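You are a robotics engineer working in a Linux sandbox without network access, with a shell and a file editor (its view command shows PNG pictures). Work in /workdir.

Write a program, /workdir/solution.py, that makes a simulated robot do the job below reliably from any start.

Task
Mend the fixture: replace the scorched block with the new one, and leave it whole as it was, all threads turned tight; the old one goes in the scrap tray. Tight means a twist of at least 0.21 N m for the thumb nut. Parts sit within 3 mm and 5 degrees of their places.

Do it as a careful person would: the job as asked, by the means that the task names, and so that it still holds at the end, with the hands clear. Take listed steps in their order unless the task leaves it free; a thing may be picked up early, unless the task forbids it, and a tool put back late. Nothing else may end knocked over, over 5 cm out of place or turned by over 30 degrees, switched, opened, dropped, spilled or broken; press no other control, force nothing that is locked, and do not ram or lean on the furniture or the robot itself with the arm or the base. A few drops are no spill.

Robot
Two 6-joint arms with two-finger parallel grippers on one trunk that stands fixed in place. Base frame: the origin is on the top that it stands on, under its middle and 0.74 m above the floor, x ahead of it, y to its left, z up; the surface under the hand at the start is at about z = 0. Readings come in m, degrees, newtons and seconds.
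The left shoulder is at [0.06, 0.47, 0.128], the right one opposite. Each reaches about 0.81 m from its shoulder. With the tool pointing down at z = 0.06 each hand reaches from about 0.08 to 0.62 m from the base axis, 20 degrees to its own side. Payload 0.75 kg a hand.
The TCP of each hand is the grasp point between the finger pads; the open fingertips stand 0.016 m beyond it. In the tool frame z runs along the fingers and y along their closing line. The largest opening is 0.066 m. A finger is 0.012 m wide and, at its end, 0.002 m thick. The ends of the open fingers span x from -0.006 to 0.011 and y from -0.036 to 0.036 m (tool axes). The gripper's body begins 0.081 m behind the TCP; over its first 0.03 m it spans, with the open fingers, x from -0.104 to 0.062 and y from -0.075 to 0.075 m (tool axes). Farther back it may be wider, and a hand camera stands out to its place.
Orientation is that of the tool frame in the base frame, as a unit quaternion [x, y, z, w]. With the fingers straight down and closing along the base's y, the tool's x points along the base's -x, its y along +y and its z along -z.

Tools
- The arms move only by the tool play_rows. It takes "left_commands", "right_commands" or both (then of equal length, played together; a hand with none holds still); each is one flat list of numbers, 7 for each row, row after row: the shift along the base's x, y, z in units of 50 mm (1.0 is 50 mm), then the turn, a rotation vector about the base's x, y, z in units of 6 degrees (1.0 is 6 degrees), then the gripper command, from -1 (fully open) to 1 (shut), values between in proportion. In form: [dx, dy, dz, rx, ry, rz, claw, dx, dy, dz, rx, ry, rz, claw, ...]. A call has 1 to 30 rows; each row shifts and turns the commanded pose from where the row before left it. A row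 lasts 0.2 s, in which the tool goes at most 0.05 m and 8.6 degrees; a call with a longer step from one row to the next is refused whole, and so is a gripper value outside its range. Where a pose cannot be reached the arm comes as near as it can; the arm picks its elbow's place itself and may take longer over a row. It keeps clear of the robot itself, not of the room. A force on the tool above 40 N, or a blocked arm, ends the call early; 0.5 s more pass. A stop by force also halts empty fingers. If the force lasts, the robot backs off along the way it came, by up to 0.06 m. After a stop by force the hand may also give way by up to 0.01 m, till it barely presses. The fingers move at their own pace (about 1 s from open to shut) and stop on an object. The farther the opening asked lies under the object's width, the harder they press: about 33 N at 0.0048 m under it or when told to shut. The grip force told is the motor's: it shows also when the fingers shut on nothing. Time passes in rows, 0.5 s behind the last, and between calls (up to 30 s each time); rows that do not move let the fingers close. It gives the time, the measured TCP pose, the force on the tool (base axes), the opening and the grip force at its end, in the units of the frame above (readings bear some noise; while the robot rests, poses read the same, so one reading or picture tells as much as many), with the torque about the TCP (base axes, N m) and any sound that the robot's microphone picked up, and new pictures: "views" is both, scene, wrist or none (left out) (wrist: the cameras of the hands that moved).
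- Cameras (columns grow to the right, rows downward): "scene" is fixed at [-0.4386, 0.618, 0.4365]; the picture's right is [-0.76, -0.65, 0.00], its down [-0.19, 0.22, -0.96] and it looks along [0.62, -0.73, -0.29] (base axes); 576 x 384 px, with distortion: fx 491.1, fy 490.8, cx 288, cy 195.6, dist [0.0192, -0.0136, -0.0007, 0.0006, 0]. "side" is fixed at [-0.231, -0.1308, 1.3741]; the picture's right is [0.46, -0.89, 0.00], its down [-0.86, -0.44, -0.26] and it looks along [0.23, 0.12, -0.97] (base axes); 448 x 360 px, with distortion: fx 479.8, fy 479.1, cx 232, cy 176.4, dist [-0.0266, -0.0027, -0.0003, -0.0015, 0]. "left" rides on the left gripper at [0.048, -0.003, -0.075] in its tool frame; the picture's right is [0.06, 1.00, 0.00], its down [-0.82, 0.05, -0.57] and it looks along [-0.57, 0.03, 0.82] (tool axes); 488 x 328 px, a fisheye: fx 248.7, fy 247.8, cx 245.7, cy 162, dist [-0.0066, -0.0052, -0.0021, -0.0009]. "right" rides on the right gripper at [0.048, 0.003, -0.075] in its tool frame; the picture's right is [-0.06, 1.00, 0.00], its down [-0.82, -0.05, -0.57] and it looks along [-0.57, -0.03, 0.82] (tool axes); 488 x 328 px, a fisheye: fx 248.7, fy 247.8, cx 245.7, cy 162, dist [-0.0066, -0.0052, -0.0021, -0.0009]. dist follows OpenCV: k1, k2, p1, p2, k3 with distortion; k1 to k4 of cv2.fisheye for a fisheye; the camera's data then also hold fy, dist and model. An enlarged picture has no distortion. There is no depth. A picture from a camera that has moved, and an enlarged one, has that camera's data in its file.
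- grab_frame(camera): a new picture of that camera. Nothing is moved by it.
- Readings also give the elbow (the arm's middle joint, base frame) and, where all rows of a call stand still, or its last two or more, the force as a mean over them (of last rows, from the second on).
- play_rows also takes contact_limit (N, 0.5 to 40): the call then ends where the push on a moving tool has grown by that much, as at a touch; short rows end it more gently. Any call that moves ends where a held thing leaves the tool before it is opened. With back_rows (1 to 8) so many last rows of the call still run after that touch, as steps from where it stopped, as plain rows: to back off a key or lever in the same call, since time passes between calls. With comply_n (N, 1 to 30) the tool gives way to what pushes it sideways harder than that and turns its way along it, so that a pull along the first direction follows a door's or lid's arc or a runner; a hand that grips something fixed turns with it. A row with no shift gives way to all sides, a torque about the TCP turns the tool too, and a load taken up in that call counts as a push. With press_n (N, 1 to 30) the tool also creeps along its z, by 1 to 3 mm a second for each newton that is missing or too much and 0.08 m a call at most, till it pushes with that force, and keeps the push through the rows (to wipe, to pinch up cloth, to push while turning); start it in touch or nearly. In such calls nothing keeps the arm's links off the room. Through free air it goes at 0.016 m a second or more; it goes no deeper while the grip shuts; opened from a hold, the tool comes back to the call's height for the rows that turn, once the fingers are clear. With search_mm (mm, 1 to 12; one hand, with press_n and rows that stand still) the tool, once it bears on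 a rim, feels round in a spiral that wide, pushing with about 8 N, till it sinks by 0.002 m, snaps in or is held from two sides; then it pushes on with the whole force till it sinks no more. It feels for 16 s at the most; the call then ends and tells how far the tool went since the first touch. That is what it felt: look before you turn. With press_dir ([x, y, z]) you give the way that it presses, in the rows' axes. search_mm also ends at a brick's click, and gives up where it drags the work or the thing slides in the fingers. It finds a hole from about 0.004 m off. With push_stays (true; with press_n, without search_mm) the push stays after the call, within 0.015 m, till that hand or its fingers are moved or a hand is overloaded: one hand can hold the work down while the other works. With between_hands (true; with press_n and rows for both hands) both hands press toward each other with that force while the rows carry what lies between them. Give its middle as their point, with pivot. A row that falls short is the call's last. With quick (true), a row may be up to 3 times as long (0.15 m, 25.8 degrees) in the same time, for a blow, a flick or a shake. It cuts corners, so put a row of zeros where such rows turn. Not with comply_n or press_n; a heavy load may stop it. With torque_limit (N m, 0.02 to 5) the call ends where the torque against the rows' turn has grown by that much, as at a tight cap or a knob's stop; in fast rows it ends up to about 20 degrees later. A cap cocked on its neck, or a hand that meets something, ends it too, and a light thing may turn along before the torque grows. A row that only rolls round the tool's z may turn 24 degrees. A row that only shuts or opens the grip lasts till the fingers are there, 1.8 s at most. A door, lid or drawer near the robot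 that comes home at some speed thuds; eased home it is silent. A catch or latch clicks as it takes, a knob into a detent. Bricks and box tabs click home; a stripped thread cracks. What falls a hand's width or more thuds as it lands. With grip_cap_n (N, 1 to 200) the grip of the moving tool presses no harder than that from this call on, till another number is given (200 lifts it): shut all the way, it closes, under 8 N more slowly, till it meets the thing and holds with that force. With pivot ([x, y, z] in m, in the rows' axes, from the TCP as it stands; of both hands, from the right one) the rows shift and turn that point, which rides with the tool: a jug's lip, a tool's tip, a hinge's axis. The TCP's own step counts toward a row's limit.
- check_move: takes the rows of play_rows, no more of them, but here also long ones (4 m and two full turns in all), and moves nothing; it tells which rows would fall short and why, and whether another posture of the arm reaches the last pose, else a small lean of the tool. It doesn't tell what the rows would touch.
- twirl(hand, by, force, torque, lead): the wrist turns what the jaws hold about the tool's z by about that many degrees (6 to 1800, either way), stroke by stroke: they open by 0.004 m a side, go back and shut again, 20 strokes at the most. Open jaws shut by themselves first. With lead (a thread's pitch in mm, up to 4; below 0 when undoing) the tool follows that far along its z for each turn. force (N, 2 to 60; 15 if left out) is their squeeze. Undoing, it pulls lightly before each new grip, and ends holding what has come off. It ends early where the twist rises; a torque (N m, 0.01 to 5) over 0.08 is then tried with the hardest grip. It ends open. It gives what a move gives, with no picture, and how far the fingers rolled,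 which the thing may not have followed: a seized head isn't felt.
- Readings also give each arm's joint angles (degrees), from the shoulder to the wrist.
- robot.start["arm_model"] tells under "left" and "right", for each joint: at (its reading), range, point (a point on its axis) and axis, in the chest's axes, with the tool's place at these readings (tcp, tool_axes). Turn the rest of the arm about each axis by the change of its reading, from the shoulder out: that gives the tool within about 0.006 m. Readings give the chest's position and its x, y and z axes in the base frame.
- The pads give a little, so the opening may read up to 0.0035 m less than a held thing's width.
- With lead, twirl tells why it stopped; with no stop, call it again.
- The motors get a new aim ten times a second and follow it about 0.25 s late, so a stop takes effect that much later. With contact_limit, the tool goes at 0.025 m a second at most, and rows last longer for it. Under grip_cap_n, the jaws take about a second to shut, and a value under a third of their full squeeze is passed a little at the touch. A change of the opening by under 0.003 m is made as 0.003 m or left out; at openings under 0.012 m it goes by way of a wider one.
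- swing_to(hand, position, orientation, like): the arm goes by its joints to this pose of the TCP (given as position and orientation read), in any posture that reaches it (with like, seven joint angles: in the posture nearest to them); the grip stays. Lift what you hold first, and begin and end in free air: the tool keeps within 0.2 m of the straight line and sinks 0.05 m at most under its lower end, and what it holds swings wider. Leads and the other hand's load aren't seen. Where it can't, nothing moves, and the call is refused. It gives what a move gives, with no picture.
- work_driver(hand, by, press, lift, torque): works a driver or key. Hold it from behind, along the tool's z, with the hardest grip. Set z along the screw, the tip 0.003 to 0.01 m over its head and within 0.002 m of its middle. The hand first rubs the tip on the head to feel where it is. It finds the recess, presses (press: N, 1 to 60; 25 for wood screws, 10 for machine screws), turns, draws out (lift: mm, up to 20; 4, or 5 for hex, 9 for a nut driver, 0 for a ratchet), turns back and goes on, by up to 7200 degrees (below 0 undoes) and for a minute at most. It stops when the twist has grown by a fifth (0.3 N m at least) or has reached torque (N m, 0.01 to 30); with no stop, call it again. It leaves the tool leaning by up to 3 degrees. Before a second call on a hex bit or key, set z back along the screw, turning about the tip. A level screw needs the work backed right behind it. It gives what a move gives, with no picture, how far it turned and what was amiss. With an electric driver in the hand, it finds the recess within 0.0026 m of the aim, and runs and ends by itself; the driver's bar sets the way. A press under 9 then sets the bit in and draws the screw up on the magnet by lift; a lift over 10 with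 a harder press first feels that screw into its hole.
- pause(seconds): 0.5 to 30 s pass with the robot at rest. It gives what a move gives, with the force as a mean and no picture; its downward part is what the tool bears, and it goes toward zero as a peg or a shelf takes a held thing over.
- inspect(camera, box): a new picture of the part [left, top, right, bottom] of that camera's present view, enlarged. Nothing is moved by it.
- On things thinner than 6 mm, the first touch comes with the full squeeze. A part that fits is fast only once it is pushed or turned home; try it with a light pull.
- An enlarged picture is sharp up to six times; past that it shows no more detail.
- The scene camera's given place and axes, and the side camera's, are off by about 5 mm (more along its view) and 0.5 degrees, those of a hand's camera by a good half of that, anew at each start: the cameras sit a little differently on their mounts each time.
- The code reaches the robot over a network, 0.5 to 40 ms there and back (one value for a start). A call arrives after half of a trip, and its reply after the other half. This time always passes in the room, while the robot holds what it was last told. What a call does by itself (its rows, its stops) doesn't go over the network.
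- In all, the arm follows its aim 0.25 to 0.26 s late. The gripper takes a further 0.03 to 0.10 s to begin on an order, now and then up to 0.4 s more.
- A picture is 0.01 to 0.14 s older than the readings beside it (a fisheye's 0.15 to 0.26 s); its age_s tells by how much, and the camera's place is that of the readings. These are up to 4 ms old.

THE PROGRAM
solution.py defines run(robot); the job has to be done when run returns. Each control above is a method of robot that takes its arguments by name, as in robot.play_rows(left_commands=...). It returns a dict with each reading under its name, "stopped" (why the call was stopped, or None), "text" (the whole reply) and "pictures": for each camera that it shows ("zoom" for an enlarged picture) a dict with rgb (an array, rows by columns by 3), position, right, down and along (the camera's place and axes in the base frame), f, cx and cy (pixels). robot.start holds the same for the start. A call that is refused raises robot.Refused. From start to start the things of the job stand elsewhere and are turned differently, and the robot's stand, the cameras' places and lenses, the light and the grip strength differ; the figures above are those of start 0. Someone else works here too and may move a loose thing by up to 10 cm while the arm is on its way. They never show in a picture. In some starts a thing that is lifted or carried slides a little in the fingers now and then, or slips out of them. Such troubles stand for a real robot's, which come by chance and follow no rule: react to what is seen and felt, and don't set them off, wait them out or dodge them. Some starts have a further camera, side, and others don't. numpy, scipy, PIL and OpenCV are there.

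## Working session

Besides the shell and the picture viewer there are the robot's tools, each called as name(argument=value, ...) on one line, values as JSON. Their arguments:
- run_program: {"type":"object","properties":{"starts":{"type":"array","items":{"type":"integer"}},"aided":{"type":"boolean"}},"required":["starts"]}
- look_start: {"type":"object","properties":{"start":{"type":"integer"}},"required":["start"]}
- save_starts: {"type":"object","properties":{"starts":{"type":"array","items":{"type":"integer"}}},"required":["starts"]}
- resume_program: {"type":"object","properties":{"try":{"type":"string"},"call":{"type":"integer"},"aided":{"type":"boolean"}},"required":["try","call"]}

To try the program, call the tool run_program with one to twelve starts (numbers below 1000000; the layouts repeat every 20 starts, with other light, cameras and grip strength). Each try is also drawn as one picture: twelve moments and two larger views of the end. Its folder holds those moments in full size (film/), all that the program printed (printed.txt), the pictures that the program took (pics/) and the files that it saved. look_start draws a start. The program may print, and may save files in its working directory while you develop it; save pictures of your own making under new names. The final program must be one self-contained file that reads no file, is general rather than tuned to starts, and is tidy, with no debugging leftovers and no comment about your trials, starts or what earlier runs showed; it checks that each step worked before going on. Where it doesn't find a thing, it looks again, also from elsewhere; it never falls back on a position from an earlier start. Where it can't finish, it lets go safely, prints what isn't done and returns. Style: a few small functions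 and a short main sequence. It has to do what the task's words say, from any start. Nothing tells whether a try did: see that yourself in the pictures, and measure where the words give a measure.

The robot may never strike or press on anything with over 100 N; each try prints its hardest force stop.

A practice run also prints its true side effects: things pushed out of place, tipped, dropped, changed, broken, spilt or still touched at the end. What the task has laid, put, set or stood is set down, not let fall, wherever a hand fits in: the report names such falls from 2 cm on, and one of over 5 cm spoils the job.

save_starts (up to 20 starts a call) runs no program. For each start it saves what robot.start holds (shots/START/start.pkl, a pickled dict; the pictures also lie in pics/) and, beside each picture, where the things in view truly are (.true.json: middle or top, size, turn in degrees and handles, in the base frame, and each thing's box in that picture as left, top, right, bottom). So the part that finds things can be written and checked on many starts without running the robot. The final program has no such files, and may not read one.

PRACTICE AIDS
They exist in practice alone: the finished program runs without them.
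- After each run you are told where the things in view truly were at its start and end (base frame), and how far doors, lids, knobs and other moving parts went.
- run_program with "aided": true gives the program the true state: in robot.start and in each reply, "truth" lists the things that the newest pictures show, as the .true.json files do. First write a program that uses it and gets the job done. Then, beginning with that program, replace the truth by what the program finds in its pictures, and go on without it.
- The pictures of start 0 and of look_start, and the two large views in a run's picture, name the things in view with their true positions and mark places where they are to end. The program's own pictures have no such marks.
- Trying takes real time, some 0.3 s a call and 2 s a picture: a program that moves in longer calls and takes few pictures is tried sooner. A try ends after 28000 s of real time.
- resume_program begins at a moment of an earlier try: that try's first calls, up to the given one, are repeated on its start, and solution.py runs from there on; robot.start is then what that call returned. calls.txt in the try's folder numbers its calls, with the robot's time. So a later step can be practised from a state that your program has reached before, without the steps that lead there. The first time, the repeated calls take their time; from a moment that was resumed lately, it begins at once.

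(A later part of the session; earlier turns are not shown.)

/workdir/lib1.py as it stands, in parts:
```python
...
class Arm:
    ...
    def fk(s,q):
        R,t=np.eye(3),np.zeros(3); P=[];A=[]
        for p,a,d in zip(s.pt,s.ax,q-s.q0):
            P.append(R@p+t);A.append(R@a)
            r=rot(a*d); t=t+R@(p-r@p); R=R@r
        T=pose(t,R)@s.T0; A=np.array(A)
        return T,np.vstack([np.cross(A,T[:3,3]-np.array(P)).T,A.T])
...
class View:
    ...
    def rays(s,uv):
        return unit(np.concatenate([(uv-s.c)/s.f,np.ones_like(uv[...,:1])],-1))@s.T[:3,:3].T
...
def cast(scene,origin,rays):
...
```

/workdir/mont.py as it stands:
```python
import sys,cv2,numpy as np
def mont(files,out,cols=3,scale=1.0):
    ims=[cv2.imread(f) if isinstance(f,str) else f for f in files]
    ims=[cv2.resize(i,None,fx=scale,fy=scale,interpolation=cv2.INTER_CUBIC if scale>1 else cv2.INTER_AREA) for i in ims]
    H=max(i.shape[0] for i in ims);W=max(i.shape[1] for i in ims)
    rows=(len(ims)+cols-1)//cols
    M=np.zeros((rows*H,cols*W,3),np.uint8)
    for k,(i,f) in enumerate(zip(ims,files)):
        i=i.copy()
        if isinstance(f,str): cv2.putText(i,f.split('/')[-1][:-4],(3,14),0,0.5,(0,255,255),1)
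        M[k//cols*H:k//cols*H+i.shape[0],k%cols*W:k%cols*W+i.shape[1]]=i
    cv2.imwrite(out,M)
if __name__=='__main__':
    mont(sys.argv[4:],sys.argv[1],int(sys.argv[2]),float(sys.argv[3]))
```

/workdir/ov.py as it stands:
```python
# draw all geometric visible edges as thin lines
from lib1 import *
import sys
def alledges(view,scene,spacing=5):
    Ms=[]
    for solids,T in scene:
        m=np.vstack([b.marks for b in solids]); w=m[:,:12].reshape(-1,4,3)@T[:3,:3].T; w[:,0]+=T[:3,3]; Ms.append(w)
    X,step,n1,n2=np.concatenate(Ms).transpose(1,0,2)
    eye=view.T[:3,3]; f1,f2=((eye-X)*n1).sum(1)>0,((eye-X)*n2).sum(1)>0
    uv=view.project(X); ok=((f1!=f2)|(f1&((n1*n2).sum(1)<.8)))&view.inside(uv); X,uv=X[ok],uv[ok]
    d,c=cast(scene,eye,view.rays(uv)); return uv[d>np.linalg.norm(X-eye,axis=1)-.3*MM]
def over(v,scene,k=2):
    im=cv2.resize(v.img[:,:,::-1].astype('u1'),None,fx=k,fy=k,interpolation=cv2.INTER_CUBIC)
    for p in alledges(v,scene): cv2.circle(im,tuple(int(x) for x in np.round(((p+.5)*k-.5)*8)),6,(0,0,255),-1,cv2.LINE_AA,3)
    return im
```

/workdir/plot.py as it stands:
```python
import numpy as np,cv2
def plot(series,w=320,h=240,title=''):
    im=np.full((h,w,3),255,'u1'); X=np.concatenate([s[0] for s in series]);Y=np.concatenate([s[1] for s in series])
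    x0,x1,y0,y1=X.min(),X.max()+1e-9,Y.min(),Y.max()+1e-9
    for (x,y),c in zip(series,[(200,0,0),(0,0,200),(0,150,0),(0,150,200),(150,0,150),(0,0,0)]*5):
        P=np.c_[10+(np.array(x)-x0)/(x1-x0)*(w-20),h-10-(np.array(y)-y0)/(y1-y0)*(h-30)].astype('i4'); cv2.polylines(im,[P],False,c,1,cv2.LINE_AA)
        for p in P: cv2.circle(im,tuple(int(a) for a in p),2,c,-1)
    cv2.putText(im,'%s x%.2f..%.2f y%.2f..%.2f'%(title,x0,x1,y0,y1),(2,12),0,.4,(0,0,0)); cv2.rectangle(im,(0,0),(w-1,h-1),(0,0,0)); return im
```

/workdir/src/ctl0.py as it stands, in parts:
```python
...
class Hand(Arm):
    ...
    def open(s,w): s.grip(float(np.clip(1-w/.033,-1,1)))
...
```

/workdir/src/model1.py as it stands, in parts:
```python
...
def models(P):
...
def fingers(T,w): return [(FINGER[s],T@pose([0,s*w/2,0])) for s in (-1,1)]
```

View /workdir/tmp/m.png

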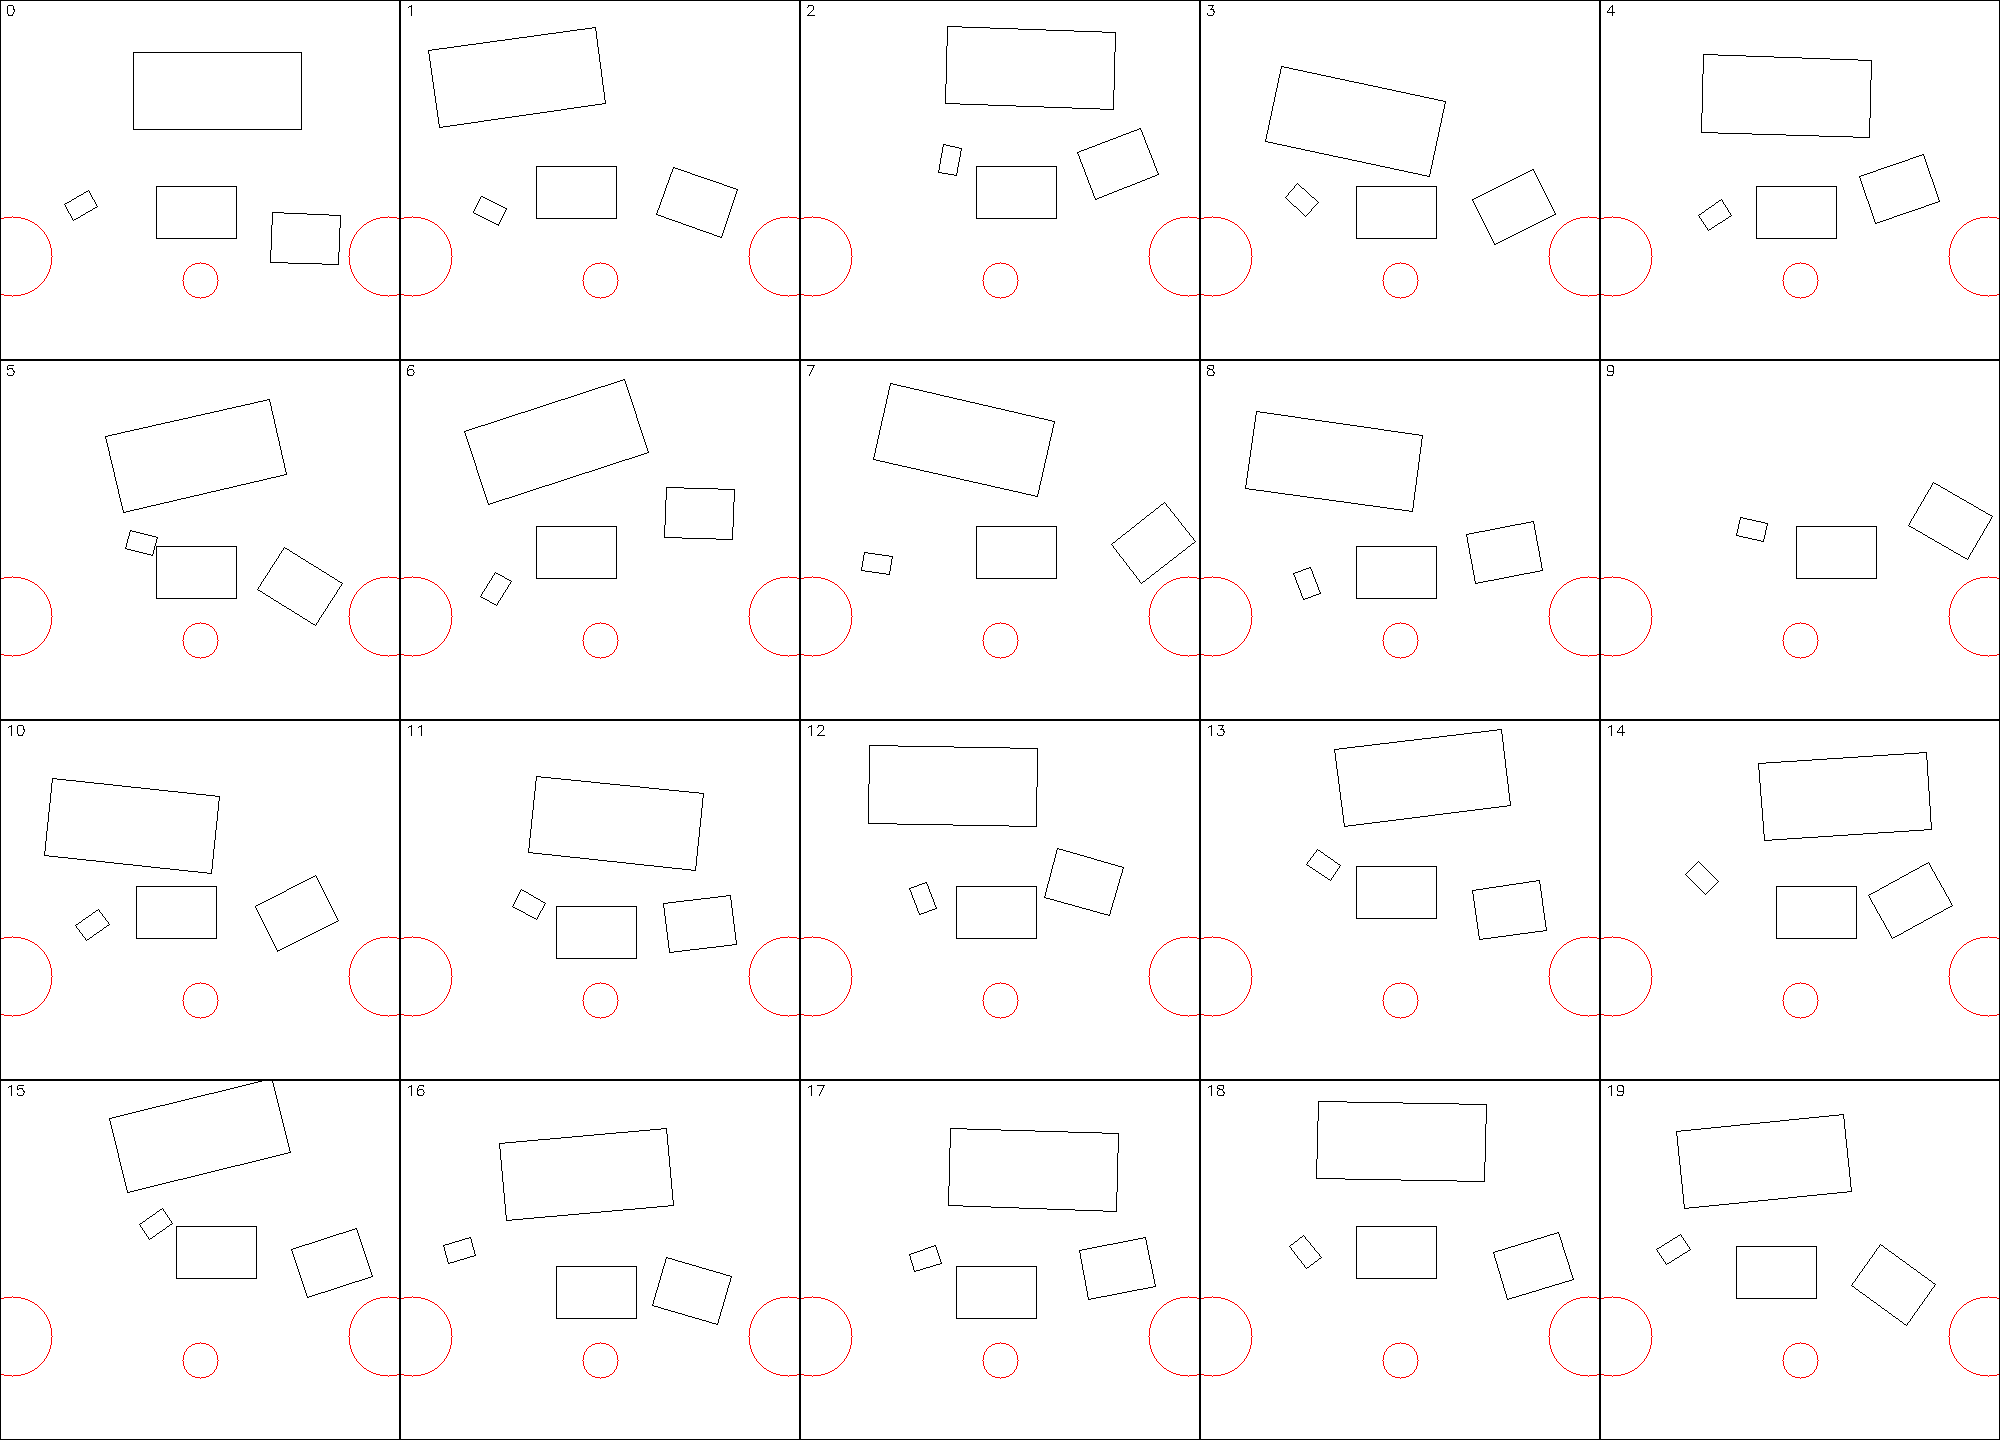

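```bash
cd /workdir && python3 - <<'E'
from plot import *
from lib1 import *
class R: pass
for s in (0,1):
    rec=pickle.load(open(f'runs/008_start{s}/rec.pkl','rb')); st,log=pickle.load(open(f'runs/008_start{s}/log.pkl','rb'))
    R.start=st; A=Arm(R,'left')
    byt={o['t']:o for n,k,o in log if n=='play_rows'}
    r=rec[77:]
    O=[byt[x[0]] for x in r]
    u=np.array([x[1] for x in r]);q=np.radians([o['left_joint angles'] for o in O])[:,[0,1,3,4,5,6]]
    wd=lambda a:np.linalg.norm((A.fk(a)[0]@[0,0,-.2,1])[:3]-[.06,.47,.128])
    e=np.array([wd(a)-wd(b) for a,b in zip(q,u)])*1000
    print(e.round(1),e.std(),np.corrcoef(e[1:],e[:-1])[0,1]); print(np.degrees(q[46:53]))
    print(np.diff([o['t'] for o in O]).round(1))
E
```

```text
[-0.6 -0.7 -1.  -1.   0.1  0.4  0.2 -0.1 -0.8 -0.4 -1.1 -0.8 -0.8  0.3 -0.8 -0.1 -0.8 -0.7 -1.3 -1.4 -0.7 -0.9 -0.1  1.2 -0.2 -0.2  0.1  0.  -1.3 -0.7 -0.3 -0.2 -0.1 -0.2 -0.2  0.6 -0.2  0.7 -0.1
  0.4  0.2 -0.6 -0.8 -0.6 -0.1 -0.1 -0.6  0.1 -0.2 -0.2 -0.2 -0.2  0.7 -0.3 -0.   0.1 -0.8 -0.9 -0.5 -0.4 -0.9 -1.  -0.8 -1.4 -1.4 -1.4 -0.5 -1.4 -1.9 -0.6 -0.7 -0.3 -1.4 -0.6 -0.7 -1.1 -1.1] 0.5811738996302229 0.4649326507373876
[[ 66.6  46.9  22.4  -0.4 112.3 -23.4]
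 [ 66.6  47.   20.9  -0.4 113.1 -23.5]
 [ 66.6  47.   21.5  -0.4 112.7 -23.5]
 [ 66.6  46.9  21.5  -0.4 112.7 -23.5]
 [ 66.6  46.9  21.5  -0.4 112.7 -23.5]
 [ 66.6  46.9  21.7  -0.4 112.5 -23.5]
 [ 66.6  47.2  19.7  -0.4 113.9 -23.5]]
[0.7 0.7 0.7 0.7 0.7 0.7 0.7 0.7 0.7 0.7 0.7 0.7 0.7 0.7 0.9 0.7 0.7 0.7 0.7 0.7 0.7 0.8 0.6 0.7 0.8 0.7 0.7 0.7 0.9 0.7 0.7 0.7 0.7 0.9 0.7 0.7 0.8 0.7 0.8 0.7 0.7 0.7 0.8 0.7 0.7 0.7 0.9 0.7 0.7
 0.7 0.7 0.7 0.7 0.7 0.7 0.7 0.7 0.7 0.7 0.7 0.7 0.8 0.6 0.7 0.8 0.9 0.7 0.7 0.7 0.9 0.8 0.7 0.8 0.7 0.8 0.7]
[-1.   0.1 -0.5 -0.1 -1.5  0.9 -0.  -0.3 -0.7 -0.3 -0.7 -0.5 -0.5 -0.6 -0.9 -1.4 -1.3 -1.7 -1.9 -1.5 -1.2 -1.1 -0.4  0.1 -0.  -0.   0.1 -0.5 -0.1 -0.1 -1.1 -0.1 -0.1  0.1  0.7  1.3 -0.   0.1 -0.5
 -0.2 -0.4 -1.3 -1.6 -1.  -1.  -0.2 -0.6 -0.  -0.   0.   0.  -0.6 -0.4 -0.2 -0.7 -0.4 -0.8 -0.8 -0.6 -0.7  0.5  0.1 -0.3 -1.1 -1.3 -0.9 -0.9 -1.  -1.1 -1.3 -1.3 -1.  -0.9 -1.2 -0.1 -0.2 -0. ] 0.6078179908303721 0.551830249457998
[[ 66.6  46.8  22.5  -0.5 112.2 -23.6]
 [ 66.5  47.3  21.2  -0.4 113.  -23.6]
 [ 66.5  47.3  21.2  -0.4 113.  -23.6]
 [ 66.5  47.2  21.1  -0.4 113.  -23.6]
 [ 66.5  47.2  21.1  -0.4 113.1 -23.6]
 [ 66.5  46.7  22.4  -0.4 112.2 -23.6]
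 [ 66.5  46.8  22.1  -0.4 112.4 -23.6]]
[0.8 0.7 0.7 0.7 0.8 0.7 0.7 0.9 0.7 0.7 0.7 0.8 0.7 0.7 0.7 0.7 0.9 0.7 0.8 0.8 0.7 0.8 0.7 0.7 0.7 0.7 0.7 0.8 0.7 0.7 0.7 0.7 0.7 0.7 0.8 0.7 0.7 0.9 0.9 0.7 0.7 0.8 0.7 0.7 0.7 0.8 0.7 0.7 0.7
 0.8 0.7 0.7 0.7 0.7 0.7 0.7 0.8 0.8 0.7 0.7 0.7 0.7 0.9 0.7 0.8 0.7 0.7 0.8 0.7 0.7 0.7 0.7 0.8 0.7 0.7 0.7]
```

```bash
cd /workdir && cat > col.py <<'E'
from ov import *
views=pickle.load(open('tmp/views.pkl','rb')); P,BA=pickle.load(open('tmp/ba.pkl','rb'))
WB={h:np.median(views[n]['pic']['rgb'][:250].reshape(-1,3),0) for h,n in (('left',5),('right',6))}
M=models(P); names={}
for a in M:
    for i,b in enumerate(M[a]): names[len(names)+1]=(a,i); b.colour=np.array([len(names),1,0.])
acc={}
for n in list(views)[2:]:
    k=views[n]; b=BA.get(n,k); v=View(k['pic'],b['cam']); v.img*=(170/WB[k['hand']]).astype('f4')
    uv=np.stack(np.meshgrid(np.arange(2,488,4),np.arange(2,488,4)),-1).reshape(-1,2)
    d,c=cast([(M[a],T) for a,T in b['parts']]+fingers(k['tool'],k['w']),v.T[:3,3],v.rays(uv.astype(float)))
    px=v.img[uv[:,1],uv[:,0]]; ok=c[:,2]==0; i=np.round(c[:,0]/c[:,1])
    acc.setdefault(('table',0,True),[]).append(np.median(px[d>5],0) if (d>5).sum()>500 else [np.nan]*3)
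    for j in np.unique(i[ok]):
        for top in (True,False):
            s=ok&(i==j)&((c[:,1]>.97)==top)
            if s.sum()>6: acc.setdefault((*names[j],top),[]).append(np.median(px[s],0))
for k in sorted(acc):
    a=np.array(acc[k]); 
    if len(a)>2 and (k[0]!='base' or k[1]<2 or k[1]>9) and (k[0]!='plate' or k[1]<4): print(k,len(a),np.nanmedian(a,0).round(),np.nanpercentile(a.mean(1),[10,90]).round())
E
python3 col.py; P=runs/006_start18/pics; python3 mont.py tmp/m.png 4 0.9 $P/005_zoom.png $P/006_zoom.png $P/086_zoom.png $P/116_zoom.png $P/245_zoom.png $P/274_zoom.png $P/324_zoom.png $P/378_zoom.png
```

```text
('base', 0, False) 59 [102. 125. 133.] [108. 133.]
('base', 1, False) 18 [80. 88. 91.] [ 76. 105.]
('base', 1, True) 63 [118. 116. 113.] [ 96. 138.]
('base', 10, True) 22 [173. 168. 167.] [159. 180.]
('base', 11, True) 16 [98. 96. 94.] [ 81. 104.]
('base', 12, False) 12 [56. 55. 55.] [46. 64.]
('base', 12, True) 12 [ 99.  96. 101.] [ 94. 110.]
('base', 13, False) 10 [58. 58. 62.] [59. 63.]
('base', 13, True) 17 [91. 89. 93.] [ 69. 101.]
('base', 14, False) 15 [106. 104.  98.] [ 78. 109.]
('base', 14, True) 16 [177. 171. 167.] [131. 181.]
('base', 15, False) 41 [101. 106. 101.] [ 82. 131.]
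('base', 16, False) 20 [114. 111. 108.] [ 91. 131.]
('base', 17, True) 22 [176. 170. 171.] [ 74. 217.]
('bridge', 0, False) 24 [134. 134. 129.] [122. 146.]
('bridge', 0, True) 29 [196. 198. 193.] [170. 234.]
('bridge', 6, True) 6 [52. 52. 54.] [ 47. 100.]
('collar', 0, False) 27 [176. 169. 163.] [131. 188.]
('collar', 0, True) 23 [196. 189. 183.] [142. 219.]
('collar', 1, True) 17 [119. 120. 114.] [ 91. 179.]
('nut', 0, False) 17 [62. 62. 62.] [ 50. 117.]
('nut', 0, True) 16 [74. 76. 77.] [63. 89.]
('nut', 2, True) 14 [54. 54. 54.] [36. 71.]
('old', 0, False) 6 [71. 58. 51.] [57. 72.]
('old', 0, True) 22 [60. 56. 52.] [43. 77.]
('plate', 0, False) 24 [59. 85. 61.] [53. 88.]
('plate', 0, True) 46 [133. 168. 136.] [124. 163.]
('plate', 1, False) 23 [103. 144. 110.] [ 47. 132.]
('plate', 1, True) 29 [112. 160. 120.] [116. 148.]
('plate', 2, False) 10 [51. 61. 54.] [46. 64.]
('plate', 2, True) 17 [83. 87. 90.] [75. 95.]
('plate', 3, True) 6 [61. 91. 65.] [ 67. 105.]
('sleeve', 0, False) 20 [ 57.  92. 139.] [ 84. 114.]
('sleeve', 0, True) 16 [ 53.  73. 122.] [ 65. 128.]
('sleeve', 1, True) 14 [32. 43. 76.] [35. 64.]
('table', 0, True) 71 [154. 157. 158.] [145. 168.]
```

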